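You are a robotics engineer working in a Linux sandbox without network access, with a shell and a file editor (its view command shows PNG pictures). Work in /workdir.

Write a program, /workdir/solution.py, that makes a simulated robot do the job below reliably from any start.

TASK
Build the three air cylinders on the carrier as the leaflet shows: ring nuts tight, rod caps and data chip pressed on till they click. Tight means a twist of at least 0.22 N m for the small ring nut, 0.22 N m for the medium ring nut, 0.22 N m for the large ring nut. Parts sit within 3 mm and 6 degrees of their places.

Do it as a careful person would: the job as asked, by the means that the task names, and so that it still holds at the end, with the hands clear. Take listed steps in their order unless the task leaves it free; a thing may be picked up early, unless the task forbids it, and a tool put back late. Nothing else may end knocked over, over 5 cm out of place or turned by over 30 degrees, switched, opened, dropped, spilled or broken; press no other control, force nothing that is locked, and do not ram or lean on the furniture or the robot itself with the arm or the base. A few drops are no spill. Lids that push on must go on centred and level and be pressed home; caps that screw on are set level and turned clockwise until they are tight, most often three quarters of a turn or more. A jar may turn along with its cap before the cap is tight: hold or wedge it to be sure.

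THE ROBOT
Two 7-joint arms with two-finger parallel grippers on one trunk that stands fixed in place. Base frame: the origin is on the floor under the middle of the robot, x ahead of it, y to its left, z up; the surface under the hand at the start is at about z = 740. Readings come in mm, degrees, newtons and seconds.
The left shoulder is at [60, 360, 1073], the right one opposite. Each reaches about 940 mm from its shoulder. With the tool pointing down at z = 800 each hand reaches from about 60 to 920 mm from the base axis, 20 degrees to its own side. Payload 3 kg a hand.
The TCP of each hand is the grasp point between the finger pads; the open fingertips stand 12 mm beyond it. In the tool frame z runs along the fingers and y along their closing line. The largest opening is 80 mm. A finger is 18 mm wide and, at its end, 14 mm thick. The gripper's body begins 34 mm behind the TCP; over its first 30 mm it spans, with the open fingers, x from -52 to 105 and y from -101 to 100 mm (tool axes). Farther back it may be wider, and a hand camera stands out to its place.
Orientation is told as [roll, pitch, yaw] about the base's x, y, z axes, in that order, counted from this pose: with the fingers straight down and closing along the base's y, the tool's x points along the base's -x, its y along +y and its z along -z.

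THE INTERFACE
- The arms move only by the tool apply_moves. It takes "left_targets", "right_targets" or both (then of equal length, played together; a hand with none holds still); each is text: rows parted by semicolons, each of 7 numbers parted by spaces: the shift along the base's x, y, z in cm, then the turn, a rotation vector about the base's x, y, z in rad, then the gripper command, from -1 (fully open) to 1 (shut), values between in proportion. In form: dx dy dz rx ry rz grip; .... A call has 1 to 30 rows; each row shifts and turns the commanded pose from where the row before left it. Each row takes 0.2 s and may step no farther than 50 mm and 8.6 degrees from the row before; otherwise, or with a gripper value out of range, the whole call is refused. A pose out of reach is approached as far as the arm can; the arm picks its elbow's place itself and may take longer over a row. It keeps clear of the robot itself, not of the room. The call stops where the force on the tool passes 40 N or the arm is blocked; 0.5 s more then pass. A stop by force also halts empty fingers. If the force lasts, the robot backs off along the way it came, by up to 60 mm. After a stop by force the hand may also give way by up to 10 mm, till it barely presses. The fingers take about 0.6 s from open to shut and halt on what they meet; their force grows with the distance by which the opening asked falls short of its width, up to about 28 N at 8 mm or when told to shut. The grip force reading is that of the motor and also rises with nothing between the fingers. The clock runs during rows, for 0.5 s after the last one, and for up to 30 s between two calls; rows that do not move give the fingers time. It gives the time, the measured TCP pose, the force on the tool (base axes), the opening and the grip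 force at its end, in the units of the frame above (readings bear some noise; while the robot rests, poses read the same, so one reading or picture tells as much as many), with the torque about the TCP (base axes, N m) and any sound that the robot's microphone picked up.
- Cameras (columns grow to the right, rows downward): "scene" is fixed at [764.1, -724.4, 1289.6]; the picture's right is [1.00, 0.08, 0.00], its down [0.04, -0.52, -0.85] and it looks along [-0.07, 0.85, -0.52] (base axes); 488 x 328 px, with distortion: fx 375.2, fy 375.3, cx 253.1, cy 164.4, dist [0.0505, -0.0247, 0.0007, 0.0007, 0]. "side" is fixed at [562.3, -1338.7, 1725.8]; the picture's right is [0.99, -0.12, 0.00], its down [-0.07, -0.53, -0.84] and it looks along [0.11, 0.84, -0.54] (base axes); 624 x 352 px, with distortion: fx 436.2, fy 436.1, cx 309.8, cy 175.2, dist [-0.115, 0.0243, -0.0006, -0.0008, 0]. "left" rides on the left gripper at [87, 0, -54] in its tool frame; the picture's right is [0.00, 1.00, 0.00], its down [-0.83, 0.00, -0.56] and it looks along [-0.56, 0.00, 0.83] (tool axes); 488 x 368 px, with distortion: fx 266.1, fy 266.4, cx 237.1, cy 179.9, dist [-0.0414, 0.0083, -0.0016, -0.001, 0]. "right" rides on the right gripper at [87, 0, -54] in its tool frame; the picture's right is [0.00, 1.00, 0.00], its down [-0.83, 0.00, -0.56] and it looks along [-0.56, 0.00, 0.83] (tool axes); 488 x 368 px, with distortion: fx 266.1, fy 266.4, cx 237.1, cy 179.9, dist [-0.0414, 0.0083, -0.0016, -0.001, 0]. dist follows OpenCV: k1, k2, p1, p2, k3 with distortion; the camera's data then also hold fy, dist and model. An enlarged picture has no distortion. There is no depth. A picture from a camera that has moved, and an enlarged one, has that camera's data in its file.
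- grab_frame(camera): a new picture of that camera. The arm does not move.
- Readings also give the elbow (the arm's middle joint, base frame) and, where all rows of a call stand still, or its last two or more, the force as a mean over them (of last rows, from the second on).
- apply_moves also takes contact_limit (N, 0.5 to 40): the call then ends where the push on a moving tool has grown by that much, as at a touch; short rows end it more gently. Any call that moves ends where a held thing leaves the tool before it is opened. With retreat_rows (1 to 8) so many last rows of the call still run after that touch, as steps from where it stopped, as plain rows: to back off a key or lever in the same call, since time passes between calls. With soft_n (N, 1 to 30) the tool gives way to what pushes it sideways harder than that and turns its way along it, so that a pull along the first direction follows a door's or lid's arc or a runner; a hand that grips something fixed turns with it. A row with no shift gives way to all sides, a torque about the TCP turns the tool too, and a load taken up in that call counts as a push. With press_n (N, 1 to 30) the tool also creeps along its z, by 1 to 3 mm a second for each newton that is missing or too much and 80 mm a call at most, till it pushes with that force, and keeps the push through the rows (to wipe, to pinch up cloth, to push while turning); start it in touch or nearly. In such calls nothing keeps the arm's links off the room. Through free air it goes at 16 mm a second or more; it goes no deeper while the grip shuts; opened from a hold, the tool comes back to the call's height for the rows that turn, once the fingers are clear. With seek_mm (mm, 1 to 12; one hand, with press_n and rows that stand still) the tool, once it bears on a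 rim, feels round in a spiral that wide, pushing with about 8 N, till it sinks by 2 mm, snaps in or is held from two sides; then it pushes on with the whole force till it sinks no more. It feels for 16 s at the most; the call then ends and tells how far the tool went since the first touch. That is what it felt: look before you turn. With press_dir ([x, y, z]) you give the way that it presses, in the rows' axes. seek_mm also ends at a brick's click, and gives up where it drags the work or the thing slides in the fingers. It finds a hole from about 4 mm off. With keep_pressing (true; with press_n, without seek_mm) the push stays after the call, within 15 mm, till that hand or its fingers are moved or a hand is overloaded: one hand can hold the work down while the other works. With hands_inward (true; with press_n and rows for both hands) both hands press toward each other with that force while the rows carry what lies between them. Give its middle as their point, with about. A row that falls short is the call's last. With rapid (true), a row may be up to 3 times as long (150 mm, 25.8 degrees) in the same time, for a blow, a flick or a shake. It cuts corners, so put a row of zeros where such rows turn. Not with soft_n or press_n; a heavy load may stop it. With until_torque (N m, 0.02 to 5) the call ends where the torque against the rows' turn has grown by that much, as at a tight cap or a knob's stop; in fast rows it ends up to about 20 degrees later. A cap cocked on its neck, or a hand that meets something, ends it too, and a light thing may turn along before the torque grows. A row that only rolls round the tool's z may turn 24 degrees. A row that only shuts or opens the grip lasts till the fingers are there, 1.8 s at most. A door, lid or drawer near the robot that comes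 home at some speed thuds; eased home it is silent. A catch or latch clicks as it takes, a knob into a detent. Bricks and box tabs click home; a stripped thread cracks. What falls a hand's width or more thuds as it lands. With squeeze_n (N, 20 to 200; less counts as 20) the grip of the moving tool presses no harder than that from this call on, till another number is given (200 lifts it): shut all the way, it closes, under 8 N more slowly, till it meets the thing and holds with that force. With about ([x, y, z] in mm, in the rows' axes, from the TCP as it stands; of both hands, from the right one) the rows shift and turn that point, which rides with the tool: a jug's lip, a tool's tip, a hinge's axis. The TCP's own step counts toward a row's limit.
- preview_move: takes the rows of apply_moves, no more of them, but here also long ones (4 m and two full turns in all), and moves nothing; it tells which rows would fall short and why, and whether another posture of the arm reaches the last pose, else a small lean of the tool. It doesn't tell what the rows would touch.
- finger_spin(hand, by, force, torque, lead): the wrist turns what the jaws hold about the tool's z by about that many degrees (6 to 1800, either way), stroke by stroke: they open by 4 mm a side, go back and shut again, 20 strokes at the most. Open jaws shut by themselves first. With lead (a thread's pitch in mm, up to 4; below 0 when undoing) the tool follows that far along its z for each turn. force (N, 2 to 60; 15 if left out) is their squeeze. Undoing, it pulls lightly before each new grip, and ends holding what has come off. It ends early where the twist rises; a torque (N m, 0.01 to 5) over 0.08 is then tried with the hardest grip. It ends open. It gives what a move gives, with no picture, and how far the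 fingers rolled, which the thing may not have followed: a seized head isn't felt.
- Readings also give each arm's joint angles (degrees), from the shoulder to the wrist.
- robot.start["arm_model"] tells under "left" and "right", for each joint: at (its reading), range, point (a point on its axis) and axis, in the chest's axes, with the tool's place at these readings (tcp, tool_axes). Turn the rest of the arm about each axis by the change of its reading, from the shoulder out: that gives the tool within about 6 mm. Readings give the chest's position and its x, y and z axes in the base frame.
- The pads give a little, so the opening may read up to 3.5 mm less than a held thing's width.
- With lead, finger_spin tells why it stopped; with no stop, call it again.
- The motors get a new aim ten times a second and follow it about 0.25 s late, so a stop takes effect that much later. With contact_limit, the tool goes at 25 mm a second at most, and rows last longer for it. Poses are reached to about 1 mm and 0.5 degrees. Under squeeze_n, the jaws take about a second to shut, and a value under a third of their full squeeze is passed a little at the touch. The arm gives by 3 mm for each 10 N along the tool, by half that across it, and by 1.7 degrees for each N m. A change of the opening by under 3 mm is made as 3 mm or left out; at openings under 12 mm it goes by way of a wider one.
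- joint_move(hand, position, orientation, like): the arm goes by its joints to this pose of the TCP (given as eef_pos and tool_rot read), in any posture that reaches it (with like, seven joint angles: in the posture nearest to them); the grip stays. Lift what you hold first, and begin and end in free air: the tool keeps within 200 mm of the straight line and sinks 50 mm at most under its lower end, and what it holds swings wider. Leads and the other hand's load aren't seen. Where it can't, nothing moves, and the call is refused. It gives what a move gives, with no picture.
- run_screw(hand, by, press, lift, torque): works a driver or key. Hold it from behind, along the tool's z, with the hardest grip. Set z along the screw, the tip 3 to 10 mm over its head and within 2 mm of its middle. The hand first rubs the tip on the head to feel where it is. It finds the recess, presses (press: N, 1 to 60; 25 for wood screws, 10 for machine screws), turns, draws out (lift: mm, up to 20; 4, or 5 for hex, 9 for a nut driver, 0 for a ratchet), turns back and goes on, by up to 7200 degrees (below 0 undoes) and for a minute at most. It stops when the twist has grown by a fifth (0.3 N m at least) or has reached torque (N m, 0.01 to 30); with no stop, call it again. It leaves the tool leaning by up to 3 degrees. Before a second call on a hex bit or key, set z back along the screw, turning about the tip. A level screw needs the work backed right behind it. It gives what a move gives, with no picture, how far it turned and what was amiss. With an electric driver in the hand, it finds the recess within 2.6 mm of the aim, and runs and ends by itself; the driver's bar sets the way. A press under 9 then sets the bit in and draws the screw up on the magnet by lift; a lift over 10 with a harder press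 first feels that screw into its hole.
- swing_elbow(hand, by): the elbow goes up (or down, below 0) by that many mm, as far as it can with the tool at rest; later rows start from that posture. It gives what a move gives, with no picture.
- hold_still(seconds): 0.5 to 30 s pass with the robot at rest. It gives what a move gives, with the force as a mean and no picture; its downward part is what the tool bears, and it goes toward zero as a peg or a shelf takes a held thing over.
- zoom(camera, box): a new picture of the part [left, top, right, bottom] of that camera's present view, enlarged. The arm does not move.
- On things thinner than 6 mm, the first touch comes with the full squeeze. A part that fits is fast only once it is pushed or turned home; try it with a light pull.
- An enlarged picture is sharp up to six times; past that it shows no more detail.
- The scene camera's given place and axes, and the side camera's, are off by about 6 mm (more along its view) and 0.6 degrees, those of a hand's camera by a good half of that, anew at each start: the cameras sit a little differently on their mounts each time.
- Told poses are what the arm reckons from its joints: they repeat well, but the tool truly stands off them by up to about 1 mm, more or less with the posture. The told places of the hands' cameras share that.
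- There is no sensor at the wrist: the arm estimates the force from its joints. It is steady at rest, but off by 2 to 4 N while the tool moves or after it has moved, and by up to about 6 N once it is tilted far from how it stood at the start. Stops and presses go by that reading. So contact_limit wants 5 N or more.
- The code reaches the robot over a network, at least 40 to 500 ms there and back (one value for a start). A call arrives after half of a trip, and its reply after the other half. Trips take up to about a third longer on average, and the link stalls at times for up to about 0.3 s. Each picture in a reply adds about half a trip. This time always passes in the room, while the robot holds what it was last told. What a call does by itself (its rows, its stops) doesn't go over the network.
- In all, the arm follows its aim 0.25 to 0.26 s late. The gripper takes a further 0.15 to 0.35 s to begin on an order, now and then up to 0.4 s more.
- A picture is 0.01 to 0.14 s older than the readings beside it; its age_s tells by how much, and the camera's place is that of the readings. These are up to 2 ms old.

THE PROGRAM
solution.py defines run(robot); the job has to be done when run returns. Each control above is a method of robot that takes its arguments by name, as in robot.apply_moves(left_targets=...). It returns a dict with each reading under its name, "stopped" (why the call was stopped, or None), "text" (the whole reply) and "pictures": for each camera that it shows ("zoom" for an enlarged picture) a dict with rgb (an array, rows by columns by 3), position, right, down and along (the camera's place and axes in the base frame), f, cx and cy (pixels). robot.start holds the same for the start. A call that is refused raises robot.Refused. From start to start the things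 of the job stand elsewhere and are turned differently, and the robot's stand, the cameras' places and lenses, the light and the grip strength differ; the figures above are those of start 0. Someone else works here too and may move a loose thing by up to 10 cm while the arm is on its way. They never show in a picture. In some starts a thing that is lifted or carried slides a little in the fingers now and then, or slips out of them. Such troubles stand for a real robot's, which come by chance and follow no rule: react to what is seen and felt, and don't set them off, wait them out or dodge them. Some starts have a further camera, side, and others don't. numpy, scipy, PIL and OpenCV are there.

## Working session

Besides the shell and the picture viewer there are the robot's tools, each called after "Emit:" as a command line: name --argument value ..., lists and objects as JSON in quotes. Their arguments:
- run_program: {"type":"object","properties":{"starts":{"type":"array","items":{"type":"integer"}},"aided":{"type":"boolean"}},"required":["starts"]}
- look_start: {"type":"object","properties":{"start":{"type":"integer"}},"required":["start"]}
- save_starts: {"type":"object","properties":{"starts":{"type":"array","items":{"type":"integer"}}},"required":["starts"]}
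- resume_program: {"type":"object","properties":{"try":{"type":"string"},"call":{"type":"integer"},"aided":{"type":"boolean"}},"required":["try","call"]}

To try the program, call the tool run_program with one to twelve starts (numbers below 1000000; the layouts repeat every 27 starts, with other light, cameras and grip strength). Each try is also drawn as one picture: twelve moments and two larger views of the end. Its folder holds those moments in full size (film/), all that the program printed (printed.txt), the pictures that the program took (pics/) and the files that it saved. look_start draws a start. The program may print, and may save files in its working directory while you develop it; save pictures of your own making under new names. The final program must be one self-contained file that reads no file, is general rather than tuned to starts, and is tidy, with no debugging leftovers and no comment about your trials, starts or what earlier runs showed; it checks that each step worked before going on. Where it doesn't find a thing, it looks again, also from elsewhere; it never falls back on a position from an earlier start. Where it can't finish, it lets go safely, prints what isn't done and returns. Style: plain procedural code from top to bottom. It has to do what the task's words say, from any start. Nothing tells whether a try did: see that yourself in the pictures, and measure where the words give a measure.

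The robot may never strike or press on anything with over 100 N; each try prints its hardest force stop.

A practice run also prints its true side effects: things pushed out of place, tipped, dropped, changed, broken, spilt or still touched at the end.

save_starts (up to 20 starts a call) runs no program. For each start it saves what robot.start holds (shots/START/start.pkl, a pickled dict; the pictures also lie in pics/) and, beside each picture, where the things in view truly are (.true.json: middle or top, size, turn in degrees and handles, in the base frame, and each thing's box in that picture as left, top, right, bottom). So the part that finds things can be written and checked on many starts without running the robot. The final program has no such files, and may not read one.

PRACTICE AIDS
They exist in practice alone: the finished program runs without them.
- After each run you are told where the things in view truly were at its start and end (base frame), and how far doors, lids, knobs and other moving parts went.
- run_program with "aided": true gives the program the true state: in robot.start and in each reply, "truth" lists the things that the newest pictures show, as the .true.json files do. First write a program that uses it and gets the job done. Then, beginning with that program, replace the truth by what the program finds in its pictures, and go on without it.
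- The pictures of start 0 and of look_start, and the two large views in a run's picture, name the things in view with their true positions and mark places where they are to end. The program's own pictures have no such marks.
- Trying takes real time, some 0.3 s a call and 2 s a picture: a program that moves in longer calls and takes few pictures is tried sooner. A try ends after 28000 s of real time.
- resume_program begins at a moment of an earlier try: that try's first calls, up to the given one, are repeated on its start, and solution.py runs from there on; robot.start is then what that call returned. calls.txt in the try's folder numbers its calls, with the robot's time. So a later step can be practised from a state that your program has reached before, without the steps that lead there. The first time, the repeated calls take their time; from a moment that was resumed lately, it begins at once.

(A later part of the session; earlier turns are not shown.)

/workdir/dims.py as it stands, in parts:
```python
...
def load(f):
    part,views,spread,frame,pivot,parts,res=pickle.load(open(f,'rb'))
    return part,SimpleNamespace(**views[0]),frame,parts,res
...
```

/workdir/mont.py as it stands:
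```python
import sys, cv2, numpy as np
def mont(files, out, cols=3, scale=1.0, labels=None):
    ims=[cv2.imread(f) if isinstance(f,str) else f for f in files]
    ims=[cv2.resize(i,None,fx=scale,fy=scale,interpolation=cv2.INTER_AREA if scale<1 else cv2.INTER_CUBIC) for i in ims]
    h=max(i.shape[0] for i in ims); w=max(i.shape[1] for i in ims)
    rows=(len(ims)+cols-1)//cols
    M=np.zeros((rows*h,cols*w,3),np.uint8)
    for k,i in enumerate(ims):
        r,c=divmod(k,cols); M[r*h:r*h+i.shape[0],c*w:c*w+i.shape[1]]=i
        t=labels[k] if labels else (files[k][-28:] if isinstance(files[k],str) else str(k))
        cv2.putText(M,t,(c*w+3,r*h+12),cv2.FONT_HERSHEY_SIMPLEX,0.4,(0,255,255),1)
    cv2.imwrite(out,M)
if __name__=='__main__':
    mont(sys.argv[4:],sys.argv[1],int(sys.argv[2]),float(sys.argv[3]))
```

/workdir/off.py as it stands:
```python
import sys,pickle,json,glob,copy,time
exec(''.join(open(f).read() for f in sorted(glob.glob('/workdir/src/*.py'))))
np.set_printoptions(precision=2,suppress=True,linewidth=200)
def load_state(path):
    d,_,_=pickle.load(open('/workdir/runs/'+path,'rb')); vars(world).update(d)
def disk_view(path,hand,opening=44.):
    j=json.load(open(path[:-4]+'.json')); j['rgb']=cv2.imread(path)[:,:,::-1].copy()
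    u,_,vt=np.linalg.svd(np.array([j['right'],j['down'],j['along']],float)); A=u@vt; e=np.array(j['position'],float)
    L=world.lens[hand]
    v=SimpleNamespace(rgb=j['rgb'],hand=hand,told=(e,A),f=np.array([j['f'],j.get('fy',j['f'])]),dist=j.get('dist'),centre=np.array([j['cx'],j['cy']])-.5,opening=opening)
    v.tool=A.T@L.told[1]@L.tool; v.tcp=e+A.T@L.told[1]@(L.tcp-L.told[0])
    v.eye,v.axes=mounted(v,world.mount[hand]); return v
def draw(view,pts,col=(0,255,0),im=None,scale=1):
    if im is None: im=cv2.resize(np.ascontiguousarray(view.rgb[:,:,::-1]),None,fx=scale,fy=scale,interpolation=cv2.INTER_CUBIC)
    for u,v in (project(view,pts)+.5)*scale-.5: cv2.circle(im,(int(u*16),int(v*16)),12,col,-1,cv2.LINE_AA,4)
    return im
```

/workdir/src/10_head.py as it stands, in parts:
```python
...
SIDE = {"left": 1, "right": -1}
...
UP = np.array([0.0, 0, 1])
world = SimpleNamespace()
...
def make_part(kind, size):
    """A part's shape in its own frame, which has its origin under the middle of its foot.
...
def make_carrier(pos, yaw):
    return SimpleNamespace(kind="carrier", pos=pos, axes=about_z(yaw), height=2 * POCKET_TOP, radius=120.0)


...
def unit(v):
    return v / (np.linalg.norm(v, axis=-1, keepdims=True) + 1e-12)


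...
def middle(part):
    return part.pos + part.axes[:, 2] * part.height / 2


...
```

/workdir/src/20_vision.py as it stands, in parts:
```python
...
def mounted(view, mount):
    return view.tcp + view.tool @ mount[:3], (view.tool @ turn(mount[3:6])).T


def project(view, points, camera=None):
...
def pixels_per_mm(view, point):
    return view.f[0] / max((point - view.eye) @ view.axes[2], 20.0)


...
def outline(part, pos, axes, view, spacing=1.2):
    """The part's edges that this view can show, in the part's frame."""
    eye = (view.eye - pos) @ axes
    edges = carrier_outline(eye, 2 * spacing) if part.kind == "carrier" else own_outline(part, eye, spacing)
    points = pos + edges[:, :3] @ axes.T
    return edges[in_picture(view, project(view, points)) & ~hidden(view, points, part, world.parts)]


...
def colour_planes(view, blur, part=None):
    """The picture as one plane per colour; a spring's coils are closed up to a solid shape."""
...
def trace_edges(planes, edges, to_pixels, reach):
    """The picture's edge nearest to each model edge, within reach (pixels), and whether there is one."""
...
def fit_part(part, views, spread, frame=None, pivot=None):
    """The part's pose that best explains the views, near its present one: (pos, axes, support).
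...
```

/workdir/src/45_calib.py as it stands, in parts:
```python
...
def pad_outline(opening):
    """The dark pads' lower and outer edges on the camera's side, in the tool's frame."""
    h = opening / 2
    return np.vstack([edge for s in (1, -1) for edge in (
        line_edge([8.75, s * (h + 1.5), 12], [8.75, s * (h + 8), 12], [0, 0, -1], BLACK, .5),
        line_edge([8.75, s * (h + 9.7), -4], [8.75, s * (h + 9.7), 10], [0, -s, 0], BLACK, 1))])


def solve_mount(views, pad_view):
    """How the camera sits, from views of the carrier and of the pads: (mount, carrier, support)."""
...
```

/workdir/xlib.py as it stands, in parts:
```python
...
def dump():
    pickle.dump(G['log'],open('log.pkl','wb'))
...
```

```bash
cd /workdir && cat > calt.py <<'EOF'
exec(open('/workdir/off.py').read())
world.parts=[]
ims=[]
for s in range(4):
  for h in SIDE:
    V,pv,m=pickle.load(open(f'runs/010_start{s}/cal_{h}.pkl','rb'))
    V=[SimpleNamespace(**v) for v in V]; pv=SimpleNamespace(**pv)
    world.mount={h:m}; world.carrier=make_carrier(np.array([765.,160,740]),0)
    mount,c,sup=solve_mount(V,pv)
    touch=pickle.load(open(f'runs/010_start{s}/wide.pkl','rb'))[2][h]
    print(s,h,mount,c.pos,'z err %.2f'%(c.pos[2]-touch),round(sup,2),end=' ')
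    mount[2]-=touch-c.pos[2]
    pv.eye,pv.axes=mounted(pv,mount)
    e=pad_outline(pv.opening); tp=lambda p:project(pv,pv.tcp+p@pv.tool.T); sc=pixels_per_mm(pv,pv.tcp)
    hit,n,ok=trace_edges(colour_planes(pv,.7),e,tp,2.5*sc); miss=-((hit-tp(e[:,:3]))*n).sum(1)/sc
    low=abs(e[:,4])>.9
    print('open',pv.opening,[round(np.median(miss[ok&(low==a)&((e[:,1]>0)==b)]),2) for a in (1,0) for b in (1,0)])
    if s<2: ims.append(draw(pv,pv.tcp+e[:,:3]@pv.tool.T,scale=1.5))
cv2.imwrite('tmp/m.jpg',np.vstack([np.hstack(ims[:2]),np.hstack(ims[2:])]))
EOF
python3 calt.py
```

```text
0 left [ 88.31  -1.46 -55.43 -26.46 -26.93  87.09] [765.93 160.45 738.08] z err -2.02 0.99 open 44.1 [np.float64(-1.55), np.float64(-1.53), np.float64(-0.49), np.float64(-0.35)]
0 right [ 80.23   0.32 -46.47 -26.54 -27.01  87.22] [765.83 159.78 738.25] z err -1.55 0.94 open 44.1 [np.float64(-1.18), np.float64(-1.2), np.float64(-0.25), np.float64(-0.21)]
1 left [ 91.66   1.51 -50.6  -26.93 -27.43  86.7 ] [765.91 160.18 737.99] z err -2.01 0.97 open 44.1 [np.float64(-1.65), np.float64(-1.59), np.float64(-0.36), np.float64(-0.45)]
1 right [ 86.51   2.45 -49.28 -26.87 -27.09  86.89] [766.14 159.34 738.1 ] z err -1.80 0.97 open 44.1 [np.float64(-1.42), np.float64(-1.41), np.float64(-0.46), np.float64(-0.3)]
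2 left [ 86.54   1.4  -53.58 -27.01 -26.72  86.62] [765.86 160.03 737.88] z err -1.82 0.98 open 43.9 [np.float64(-1.4), np.float64(-1.32), np.float64(-0.45), np.float64(-0.24)]
2 right [ 82.98  -1.14 -50.18 -26.28 -26.88  87.25] [765.59 159.67 738.13] z err -1.67 0.98 open 43.9 [np.float64(-1.25), np.float64(-1.32), np.float64(-0.06), np.float64(-0.26)]
3 left [ 83.76   1.02 -46.16 -26.45 -26.35  86.93] [765.77 160.22 738.18] z err -1.72 0.97 open 43.9 [np.float64(-1.4), np.float64(-1.39), np.float64(-0.54), np.float64(0.03)]
3 right [ 91.34  -1.45 -57.77 -26.77 -27.11  87.34] [765.64 159.61 737.63] z err -2.07 0.99 open 43.9 [np.float64(-1.54), np.float64(-1.59), np.float64(0.03), np.float64(-0.33)]
```

View /workdir/tmp/m.jpg

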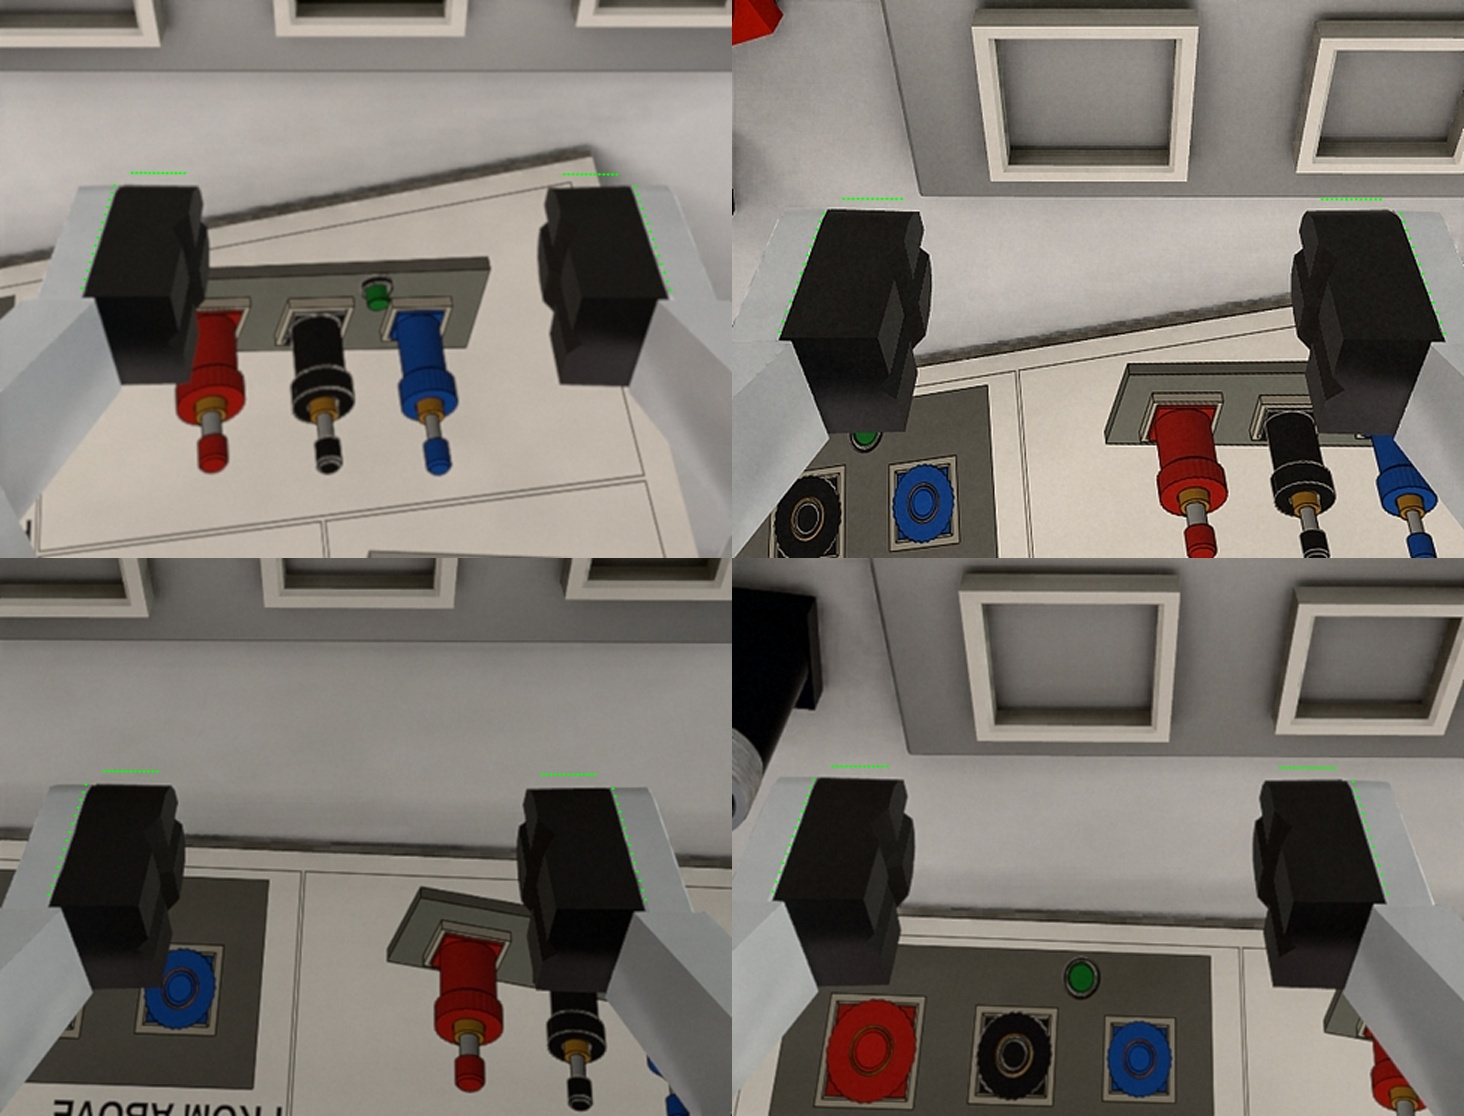

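```bash
cd /workdir && sed -i 's/line_edge(\[8.75, s \* (h + 1.5), 12\], \[8.75, s \* (h + 8), 12\]/line_edge([6.65, s * (h + 1.5), 12], [6.65, s * (h + 8), 12]/; s/line_edge(\[8.75, s \* (h + 9.7), -4\], \[8.75, s \* (h + 9.7), 10\]/line_edge([8.75, s * (h + 9.5), -3], [6.9, s * (h + 9.7), 10]/' src/45_calib.py && python3 calt.py && cat > tri.py <<'EOF'
exec(open('/workdir/off.py').read())
world.parts=[]; M={}
for h in SIDE:
    V,pv,m=pickle.load(open(f'runs/010_start0/cal_{h}.pkl','rb'))
    world.mount={h:m}; world.carrier=make_carrier(np.array([765.,160,740]),0)
    M[h],c,sup=solve_mount([SimpleNamespace(**v) for v in V],SimpleNamespace(**pv)); print(c.pos)
world.mount=M
out,old,_,_=pickle.load(open('runs/009_start0/views.pkl','rb'))
world.parts=[make_part(p.kind,p.size) for p in old]
for p,o in zip(world.parts,old): p.pos=np.array([*o.pos[:2],739.9]); p.axes=o.axes
D={}
for p in world.parts:
    V=[SimpleNamespace(**v) for n,v in out if n==p.name]
    for v in V: v.eye,v.axes=mounted(v,M[v.hand])
    t=p.pos.copy()
    p.pos,p.axes,sup=fit_part(p,V,(1,1,1,.01,.01,2 if p.foot else .01))
    print(f'{p.name:20s}',V[0].hand,p.pos,p.pos-t,round(sup,2)); D[p.name]=V
pickle.dump((D,world.parts),open('tmp/tri.pkl','wb'))
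EOF
python3 tri.py
```

```text
0 left [ 88.29  -1.52 -57.18 -26.46 -26.91  87.05] [765.93 160.47 739.82] z err -0.28 1.0 open 44.1 [np.float64(-0.2), np.float64(-0.21), np.float64(-0.0), np.float64(0.1)]
0 right [ 80.05   0.26 -48.13 -26.51 -26.96  87.24] [765.84 159.75 739.78] z err -0.02 0.95 open 44.1 [np.float64(0.01), np.float64(-0.02), np.float64(0.14), np.float64(0.27)]
1 left [ 91.66   1.49 -52.18 -26.93 -27.43  86.69] [765.91 160.18 739.57] z err -0.43 0.99 open 44.1 [np.float64(-0.36), np.float64(-0.32), np.float64(0.05), np.float64(-0.04)]
1 right [ 86.48   2.46 -50.91 -26.86 -27.09  86.89] [766.14 159.34 739.72] z err -0.18 1.0 open 44.1 [np.float64(-0.14), np.float64(-0.14), np.float64(-0.01), np.float64(0.18)]
2 left [ 86.46   1.35 -55.32 -27.   -26.7   86.58] [765.87 160.05 739.58] z err -0.12 1.0 open 43.9 [np.float64(-0.1), np.float64(-0.04), np.float64(-0.03), np.float64(0.19)]
2 right [ 82.75  -1.18 -51.87 -26.23 -26.83  87.29] [765.65 159.6  739.67] z err -0.13 0.96 open 43.9 [np.float64(-0.08), np.float64(-0.14), np.float64(0.28), np.float64(0.22)]
3 left [ 83.61   0.99 -47.76 -26.41 -26.31  86.91] [765.78 160.24 739.66] z err -0.24 0.98 open 43.9 [np.float64(-0.21), np.float64(-0.22), np.float64(-0.09), np.float64(0.45)]
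3 right [ 91.09  -1.51 -59.48 -26.72 -27.06  87.38] [765.7  159.54 739.19] z err -0.51 0.99 open 43.9 [np.float64(-0.37), np.float64(-0.39), np.float64(0.34), np.float64(0.13)]
[765.93 160.47 739.82]
[765.84 159.75 739.78]
data chip            left [620.72 139.6  739.46] [ 0.72  0.6  -0.44] 1.0
small barrel         left [730.05 348.67 739.18] [ 0.05 -0.33 -0.72] 0.69
medium barrel        right [809.75 -77.96 739.35] [-0.25  0.04 -0.55] 0.78
large barrel         right [730.12 -54.95 739.59] [ 0.12  0.05 -0.31] 0.8
small piston         right [664.61 -43.05 739.38] [-0.39 -0.05 -0.52] 0.93
medium piston        left [574.1  393.62 739.18] [ 0.1   0.62 -0.72] 0.9
large piston         left [614.97 300.8  739.52] [-0.03 -0.2  -0.38] 0.86
small spring         left [735.54 577.05 739.13] [ 0.54  0.05 -0.77] 0.5
medium spring        right [ 610.59 -136.98  739.23] [-0.41  0.02 -0.67] 0.72
large spring         right [573.54 -81.11 738.81] [-0.46 -0.11 -1.09] 0.78
small guide bush     left [759.4  525.69 739.64] [ 0.4  -0.31 -0.26] 0.86
medium guide bush    left [844.13 375.45 739.2 ] [ 0.13  0.45 -0.7 ] 0.93
large guide bush     left [828.08 451.66 739.29] [ 0.08  0.66 -0.61] 0.9
small ring nut       right [ 795.5  -168.19  739.46] [-0.5   0.81 -0.44] 0.96
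medium ring nut      left [659.38 549.83 739.53] [ 0.38 -0.17 -0.37] 0.73
large ring nut       right [ 682.57 -257.37  739.56] [ 0.57 -0.37 -0.34] 0.87
small rod cap        right [ 683.3  -193.37  739.54] [ 0.3   0.63 -0.36] 1.0
medium rod cap       right [ 790.21 -250.29  739.4 ] [ 0.21 -0.29 -0.5 ] 0.85
large rod cap        left [912.87 559.16 739.34] [ 0.87  1.16 -0.56] 0.97
```

```bash
cd /workdir && cat > dims2.py <<'EOF'
exec(open('/workdir/off.py').read())
D,old=pickle.load(open('tmp/tri.pkl','rb'))
world.parts=[make_part(p.kind,p.size) for p in old]
for p,o in zip(world.parts,old): p.pos=np.array([*o.pos[:2],739.35]); p.axes=o.axes
ims=[]
for p in world.parts:
    if len(sys.argv)>1 and p.kind not in sys.argv[1:]: continue
    V=D[p.name]; sp=(.5,.5,.001,.001,.001,1 if p.foot else .001)
    p.pos,p.axes,sup=fit_part(p,V,sp)
    rows=[]
    for vi,v in enumerate(V):
        e=outline(p,p.pos,p.axes,v,.6); s=pixels_per_mm(v,middle(p))
        tp=lambda q: project(v,p.pos+q@p.axes.T)
        hit,n,ok=trace_edges(colour_planes(v,.7,p),e,tp,1.3*s)
        P0=e[:,:3]; f=lambda d:((tp(P0+.1*d)-tp(P0))*n).sum(1)/.1/s
        foot=(p.foot>0)&(P0[:,2]<8.5)
        out=unit(P0*[1,1,0]); out[foot]=(np.sign(P0)*(abs(abs(P0)-p.foot)<.01)*[1,1,0])[foot]
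        J=np.stack([f(out),f(UP),f(p.axes[0]),f(p.axes[1]),f(np.cross(UP,P0)/30)],1); m=((hit-tp(P0))*n).sum(1)/s
        for r,j,mm,o,ft in zip(e,J,m,ok,foot):
            side=abs(r[5])>.9
            if o: rows.append((('side' if side else 'ring',-1 if ft else round(np.hypot(r[0],r[1]),2),int(r[9]) if side else round(r[2],1)),vi,j,mm))
        im=draw(v,p.pos+outline(p,p.pos,p.axes,v,2.5)[:,:3]@p.axes.T); ims.append(im)
    keys=sorted({r[0] for r in rows}); K=len(keys); A=np.zeros((len(rows),2*K+2+2*len(V)+1)); b=np.array([r[3] for r in rows])
    for i,(k,vi,j,_) in enumerate(rows):
        c=keys.index(k); A[i,2*c:2*c+2]=j[:2]; A[i,2*K:2*K+2]=j[2:4]; A[i,2*K+2+2*vi:2*K+4+2*vi]=j[2:4]; A[i,-1]=j[4]
    R=np.diag([.3]*(2*K)+[.01]*2+[6]*(2*len(V))+[.1]); w=np.ones(len(b))
    for it in range(8):
        x=np.linalg.lstsq(np.vstack([A*w[:,None],R]),np.concatenate([b*w,np.zeros(len(R))]),rcond=None)[0]; res=A@x-b; w=1/np.sqrt(1+(res/.12)**2)
    print(p.name,round(sup,2),[round(fit_part(p,[v],(1,1,2,.001,.001,sp[5]))[0][2]-739.35,2) for v in V])
    for c,k in enumerate(keys):
        m=np.array([r[0]==k for r in rows]); print(f'     {k[0]} r={k[1]} z={k[2]}: dr {x[2*c]:+.2f} dz {x[2*c+1]:+.2f}  res {np.percentile(abs(res[m]),68):.2f} n={m.sum()}')
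from mont import mont
mont(ims[:18],'tmp/m.jpg',3,1,['']*18)
EOF
python3 dims2.py barrel piston
```

```text
small barrel 0.69 [np.float64(-0.72), np.float64(-0.93), np.float64(-1.11)]
     ring r=-1 z=0.0: dr -0.27 dz +0.55  res 0.08 n=297
     ring r=-1 z=8.0: dr +0.17 dz +1.55  res 0.10 n=75
     ring r=12.5 z=60.8: dr -0.19 dz -0.06  res 0.11 n=390
     ring r=16.3 z=62.0: dr -0.05 dz -0.25  res 0.18 n=504
     ring r=16.5 z=50.0: dr -0.42 dz -0.59  res 0.07 n=207
     side r=-1 z=0: dr -0.18 dz -0.00  res 0.13 n=61
     side r=16.5 z=6: dr +0.15 dz +0.00  res 0.11 n=96
medium barrel 0.77 [np.float64(-0.6), np.float64(-0.71), np.float64(-0.55)]
     ring r=-1 z=0.0: dr -0.20 dz +0.82  res 0.09 n=390
     ring r=-1 z=8.0: dr +0.13 dz +1.86  res 0.06 n=89
     ring r=16.0 z=60.8: dr -0.07 dz +0.07  res 0.08 n=501
     ring r=19.8 z=62.0: dr -0.12 dz -0.06  res 0.13 n=619
     ring r=20.0 z=50.0: dr -0.26 dz +0.20  res 0.13 n=276
     side r=-1 z=1: dr -0.09 dz -0.00  res 0.06 n=63
     side r=20.0 z=6: dr +0.18 dz -0.00  res 0.06 n=96
large barrel 0.78 [np.float64(-0.01), np.float64(-0.52), np.float64(0.01)]
     ring r=-1 z=0.0: dr -0.34 dz +0.72  res 0.06 n=235
     ring r=-1 z=8.0: dr +0.02 dz +2.11  res 0.08 n=265
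     ring r=20.0 z=60.8: dr -0.03 dz +0.20  res 0.13 n=627
     ring r=23.8 z=62.0: dr -0.04 dz +0.14  res 0.25 n=739
     ring r=24.0 z=50.0: dr -0.28 dz +0.06  res 0.06 n=290
     side r=-1 z=2: dr -0.10 dz +0.00  res 0.08 n=67
     side r=24.0 z=6: dr +0.18 dz +0.00  res 0.08 n=96
small piston 0.92 [np.float64(-0.03), np.float64(-0.32), np.float64(-0.45)]
     ring r=3.8 z=96.0: dr -0.01 dz -0.03  res 0.13 n=117
     ring r=5.0 z=94.8: dr -0.03 dz -0.07  res 0.11 n=84
     ring r=12.1 z=4.0: dr +0.25 dz +1.14  res 0.07 n=186
     ring r=12.1 z=8.0: dr -0.30 dz -0.49  res 0.07 n=181
     ring r=12.1 z=12.0: dr +0.10 dz +0.31  res 0.12 n=320
     side r=5.0 z=6: dr -0.03 dz +0.00  res 0.08 n=628
medium piston 0.9 [np.float64(-0.46), np.float64(-0.13), np.float64(-0.44)]
     ring r=4.8 z=96.0: dr -0.05 dz -0.19  res 0.11 n=146
     ring r=6.0 z=94.8: dr -0.11 dz -0.10  res 0.14 n=104
     ring r=15.6 z=4.0: dr +0.51 dz +1.54  res 0.07 n=236
     ring r=15.6 z=8.0: dr -0.45 dz -1.22  res 0.13 n=225
     ring r=15.6 z=12.0: dr +0.14 dz -0.07  res 0.09 n=403
     side r=6.0 z=6: dr -0.11 dz -0.00  res 0.06 n=588
large piston 0.87 [np.float64(-0.16), np.float64(-0.49), np.float64(-0.24)]
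     ring r=6.8 z=96.0: dr -0.07 dz +0.07  res 0.17 n=206
     ring r=8.0 z=94.8: dr -0.12 dz +0.04  res 0.20 n=128
     ring r=19.6 z=4.0: dr +0.52 dz +2.13  res 0.06 n=284
     ring r=19.6 z=8.0: dr -0.53 dz -0.75  res 0.15 n=272
     ring r=19.6 z=12.0: dr +0.09 dz +0.37  res 0.11 n=507
     side r=8.0 z=6: dr -0.11 dz -0.00  res 0.05 n=540
```

View /workdir/tmp/m.jpg

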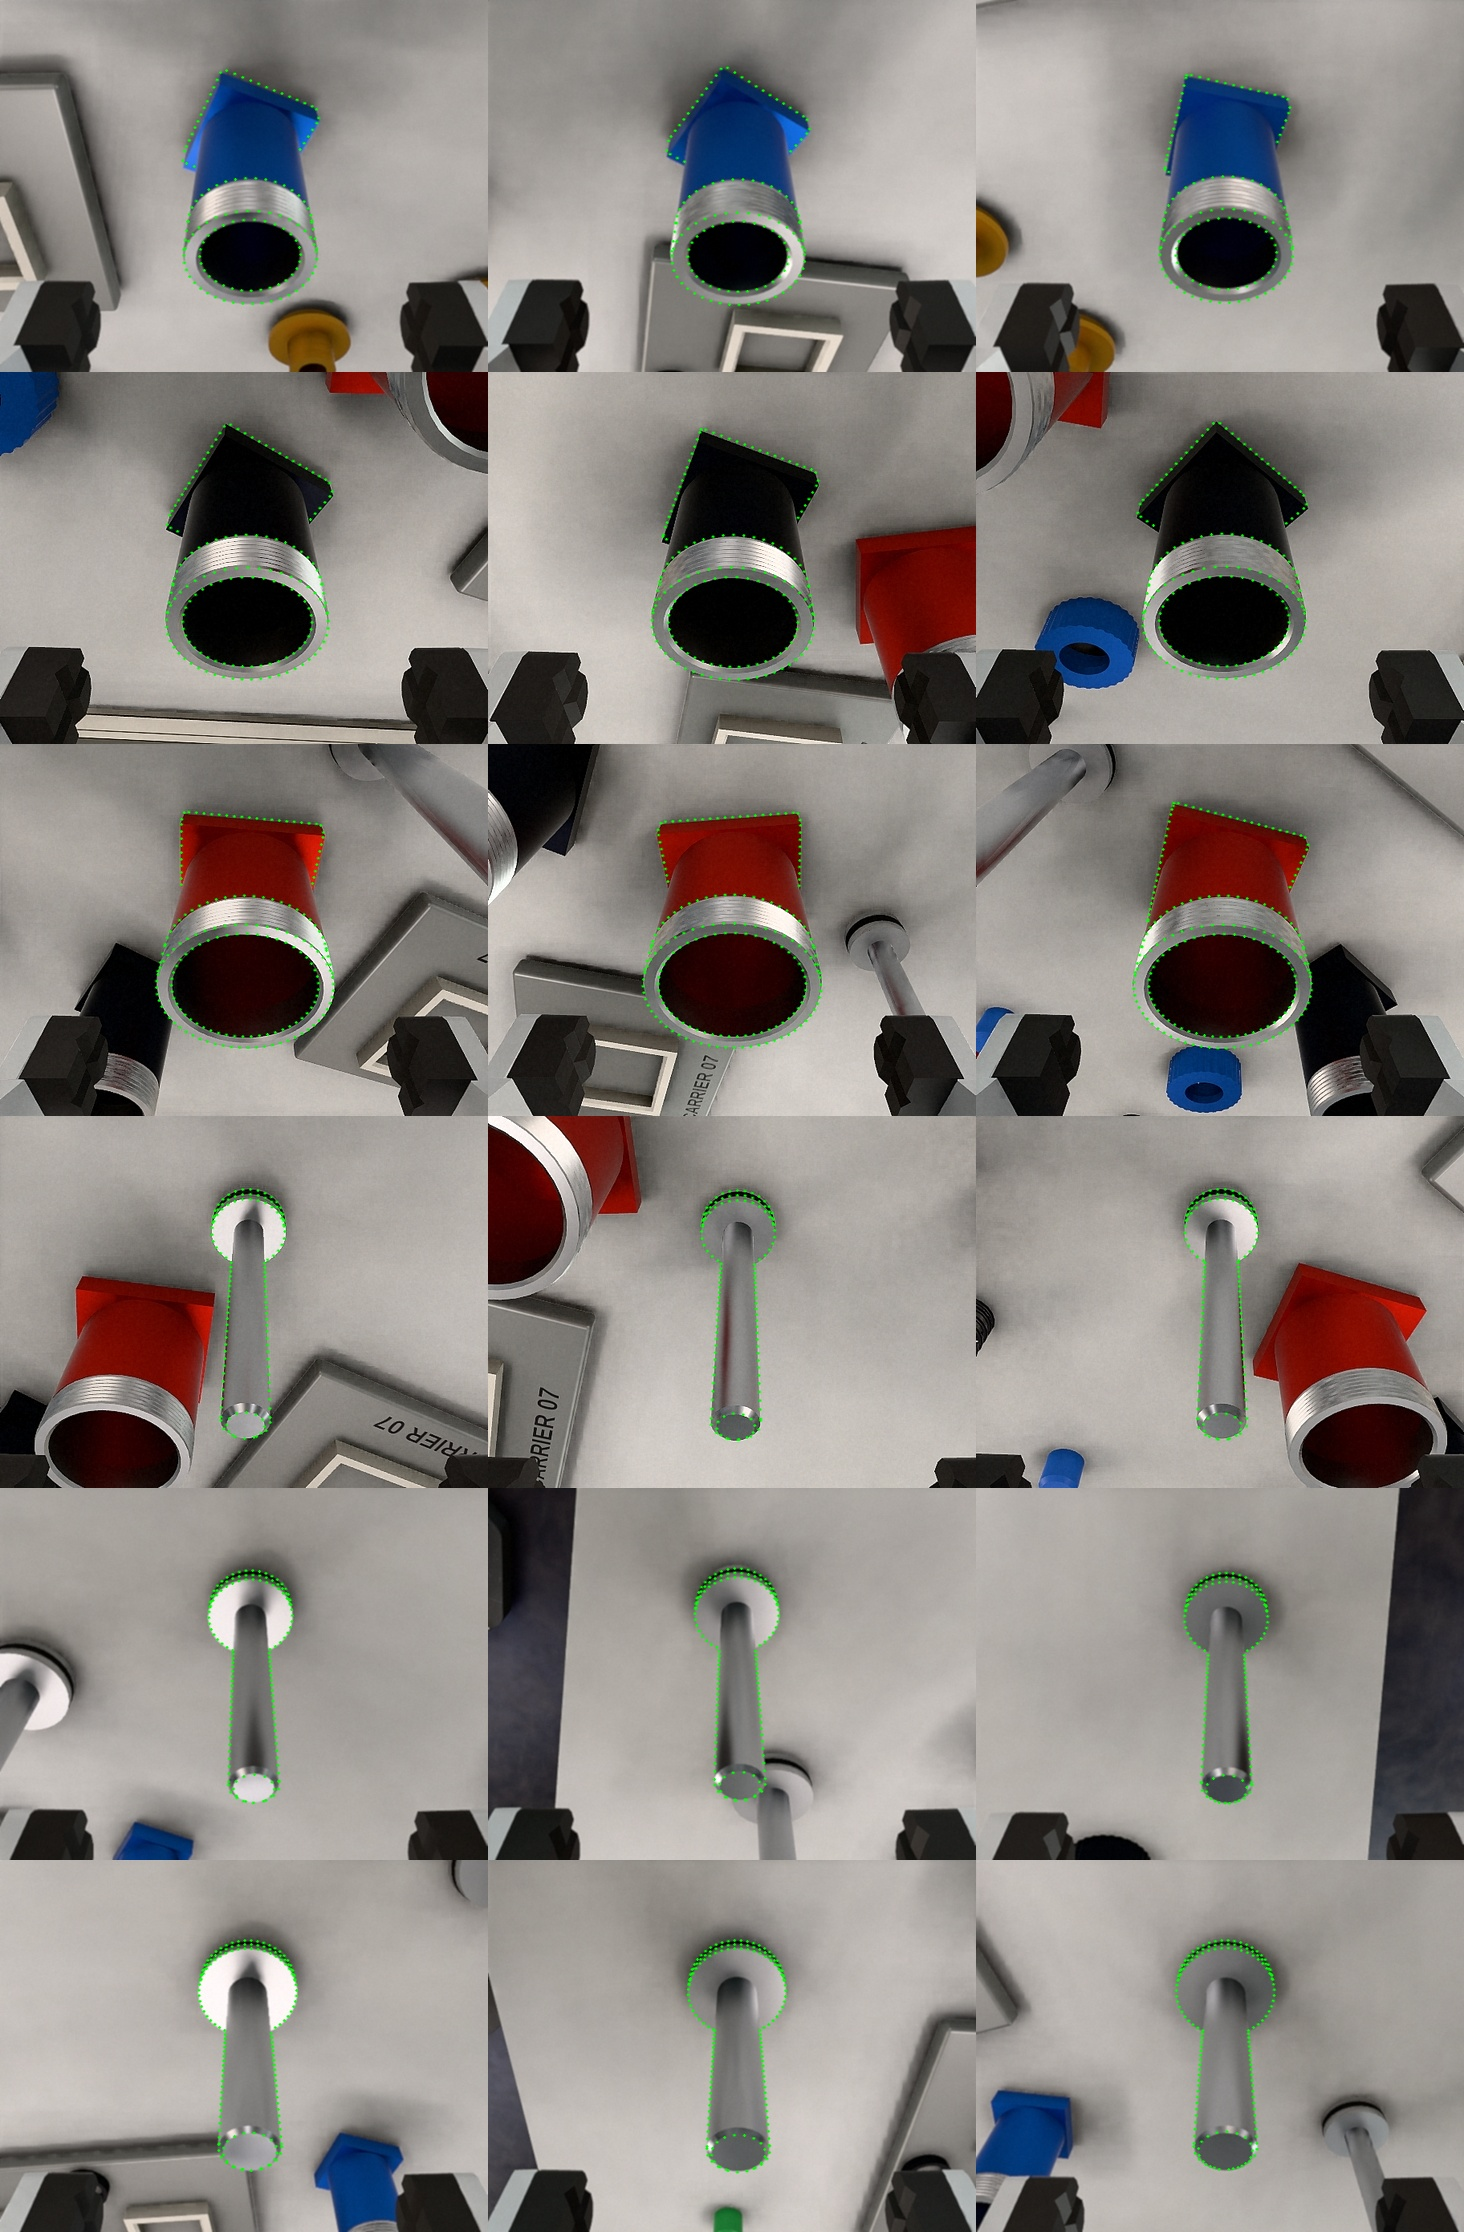

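```bash
cd /workdir && python3 dims2.py spring "guide bush" "ring nut" "rod cap" "data chip" | sed 's/np.float64//g'; python3 - <<'EOF'
exec(open('/workdir/off.py').read())
from mont import mont
D,old=pickle.load(open('tmp/tri.pkl','rb')); world.parts=old
ims=[draw(D[p.name][0],p.pos+outline(p,p.pos,p.axes,D[p.name][0],2.5)[:,:3]@p.axes.T) for p in old[7:]]
mont(ims,'tmp/m.jpg',3,.9,['']*18)
EOF
```

```text
data chip 1.0 [(0.81), (0.73), (0.78)]
     ring r=8.0 z=17.0: dr +0.48 dz -0.41  res 0.03 n=67
     ring r=8.85 z=1.2: dr +0.10 dz +0.01  res 0.02 n=143
     ring r=8.85 z=16.0: dr +0.07 dz +0.10  res 0.03 n=160
     side r=8.85 z=4: dr +0.08 dz -0.00  res 0.05 n=126
small spring 0.51 [(-1.89), (-0.15), (-1.15)]
     ring r=9.2 z=0.8: dr -0.28 dz +1.48  res 0.22 n=150
     ring r=9.2 z=32.4: dr -0.26 dz -0.05  res 0.24 n=168
     side r=9.2 z=0: dr -0.18 dz -0.00  res 0.25 n=288
medium spring 0.72 [(-1.11), (-0.83), (-1.63)]
     ring r=10.2 z=0.8: dr -0.14 dz +1.36  res 0.19 n=161
     ring r=10.2 z=32.4: dr -0.07 dz -0.28  res 0.24 n=186
     side r=10.2 z=1: dr -0.12 dz -0.00  res 0.09 n=288
large spring 0.72 [(-1.19), (-0.97), (-1.43)]
     ring r=12.2 z=0.8: dr -0.11 dz +1.39  res 0.14 n=189
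     ring r=12.2 z=32.4: dr -0.11 dz -0.48  res 0.20 n=226
     side r=12.2 z=2: dr -0.11 dz +0.00  res 0.06 n=288
small guide bush 0.75 [(-0.58), (-0.33), (-0.64)]
     ring r=5.3 z=22.0: dr -0.06 dz +0.38  res 0.08 n=165
     ring r=9.5 z=22.0: dr -0.06 dz +0.29  res 0.04 n=153
     ring r=16.0 z=6.0: dr -0.34 dz +0.03  res 0.11 n=242
     ring r=16.0 z=9.0: dr -0.19 dz +0.37  res 0.05 n=183
medium guide bush 0.91 [(-1.08), (-0.81), (-1.25)]
     ring r=6.3 z=22.0: dr -0.04 dz -0.02  res 0.03 n=195
     ring r=10.5 z=22.0: dr -0.10 dz -0.17  res 0.06 n=134
     ring r=19.5 z=6.0: dr -0.34 dz -0.38  res 0.07 n=284
     ring r=19.5 z=9.0: dr -0.21 dz -0.11  res 0.05 n=252
large guide bush 0.91 [(-0.68), (-0.83), (-0.86)]
     ring r=8.3 z=22.0: dr -0.04 dz +0.11  res 0.05 n=258
     ring r=12.5 z=22.0: dr -0.09 dz -0.02  res 0.02 n=121
     ring r=23.5 z=6.0: dr -0.38 dz -0.33  res 0.09 n=329
     ring r=23.5 z=9.0: dr -0.20 dz -0.01  res 0.04 n=338
small ring nut 0.95 [(0.31), (0.26), (0.51)]
     ring r=10.5 z=16.0: dr +0.11 dz +0.07  res 0.02 n=327
     ring r=20.6 z=0.0: dr +0.25 dz +0.53  res 0.23 n=290
     ring r=20.6 z=16.0: dr +0.20 dz -0.14  res 0.20 n=398
     side r=20.9 z=0: dr -0.03 dz +0.00  res 0.07 n=138
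medium ring nut 0.71 [(-0.01), (0.27), (0.06)]
     ring r=11.5 z=16.0: dr +0.08 dz +0.18  res 0.17 n=295
     ring r=24.1 z=0.0: dr +0.03 dz +0.37  res 0.25 n=336
     ring r=24.1 z=16.0: dr +0.02 dz +0.01  res 0.25 n=467
     side r=24.4 z=1: dr -0.28 dz +0.00  res 0.21 n=138
large ring nut 0.83 [(0.14), (0.19), (0.35)]
     ring r=13.5 z=16.0: dr +0.08 dz +0.22  res 0.05 n=408
     ring r=28.1 z=0.0: dr +0.11 dz +0.70  res 0.24 n=365
     ring r=28.1 z=16.0: dr +0.00 dz +0.18  res 0.20 n=566
     side r=28.4 z=2: dr -0.24 dz +0.00  res 0.25 n=138
small rod cap 1.0 [(-0.01), (-0.04), (-0.14)]
     ring r=7.0 z=17.0: dr +0.12 dz +0.11  res 0.03 n=23
     ring r=9.0 z=0.0: dr -0.02 dz +0.26  res 0.02 n=145
     ring r=9.0 z=15.0: dr +0.00 dz +0.11  res 0.03 n=165
     side r=9.0 z=0: dr -0.03 dz -0.00  res 0.02 n=126
medium rod cap 0.85 [(-0.45), (-0.29), (-0.08)]
     ring r=8.0 z=17.0: dr +0.08 dz +0.04  res 0.12 n=28
     ring r=10.0 z=0.0: dr -0.08 dz +0.03  res 0.06 n=159
     ring r=10.0 z=15.0: dr +0.00 dz +0.04  res 0.10 n=183
     side r=10.0 z=1: dr -0.08 dz +0.00  res 0.09 n=126
large rod cap 0.96 [(-0.73), (-0.44), (-0.49)]
     ring r=10.0 z=17.0: dr +0.42 dz -0.42  res 0.12 n=105
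     ring r=12.0 z=0.0: dr -0.05 dz +0.11  res 0.10 n=196
     ring r=12.0 z=15.0: dr -0.07 dz -0.00  res 0.08 n=133
     side r=12.0 z=2: dr -0.08 dz -0.00  res 0.03 n=126
```

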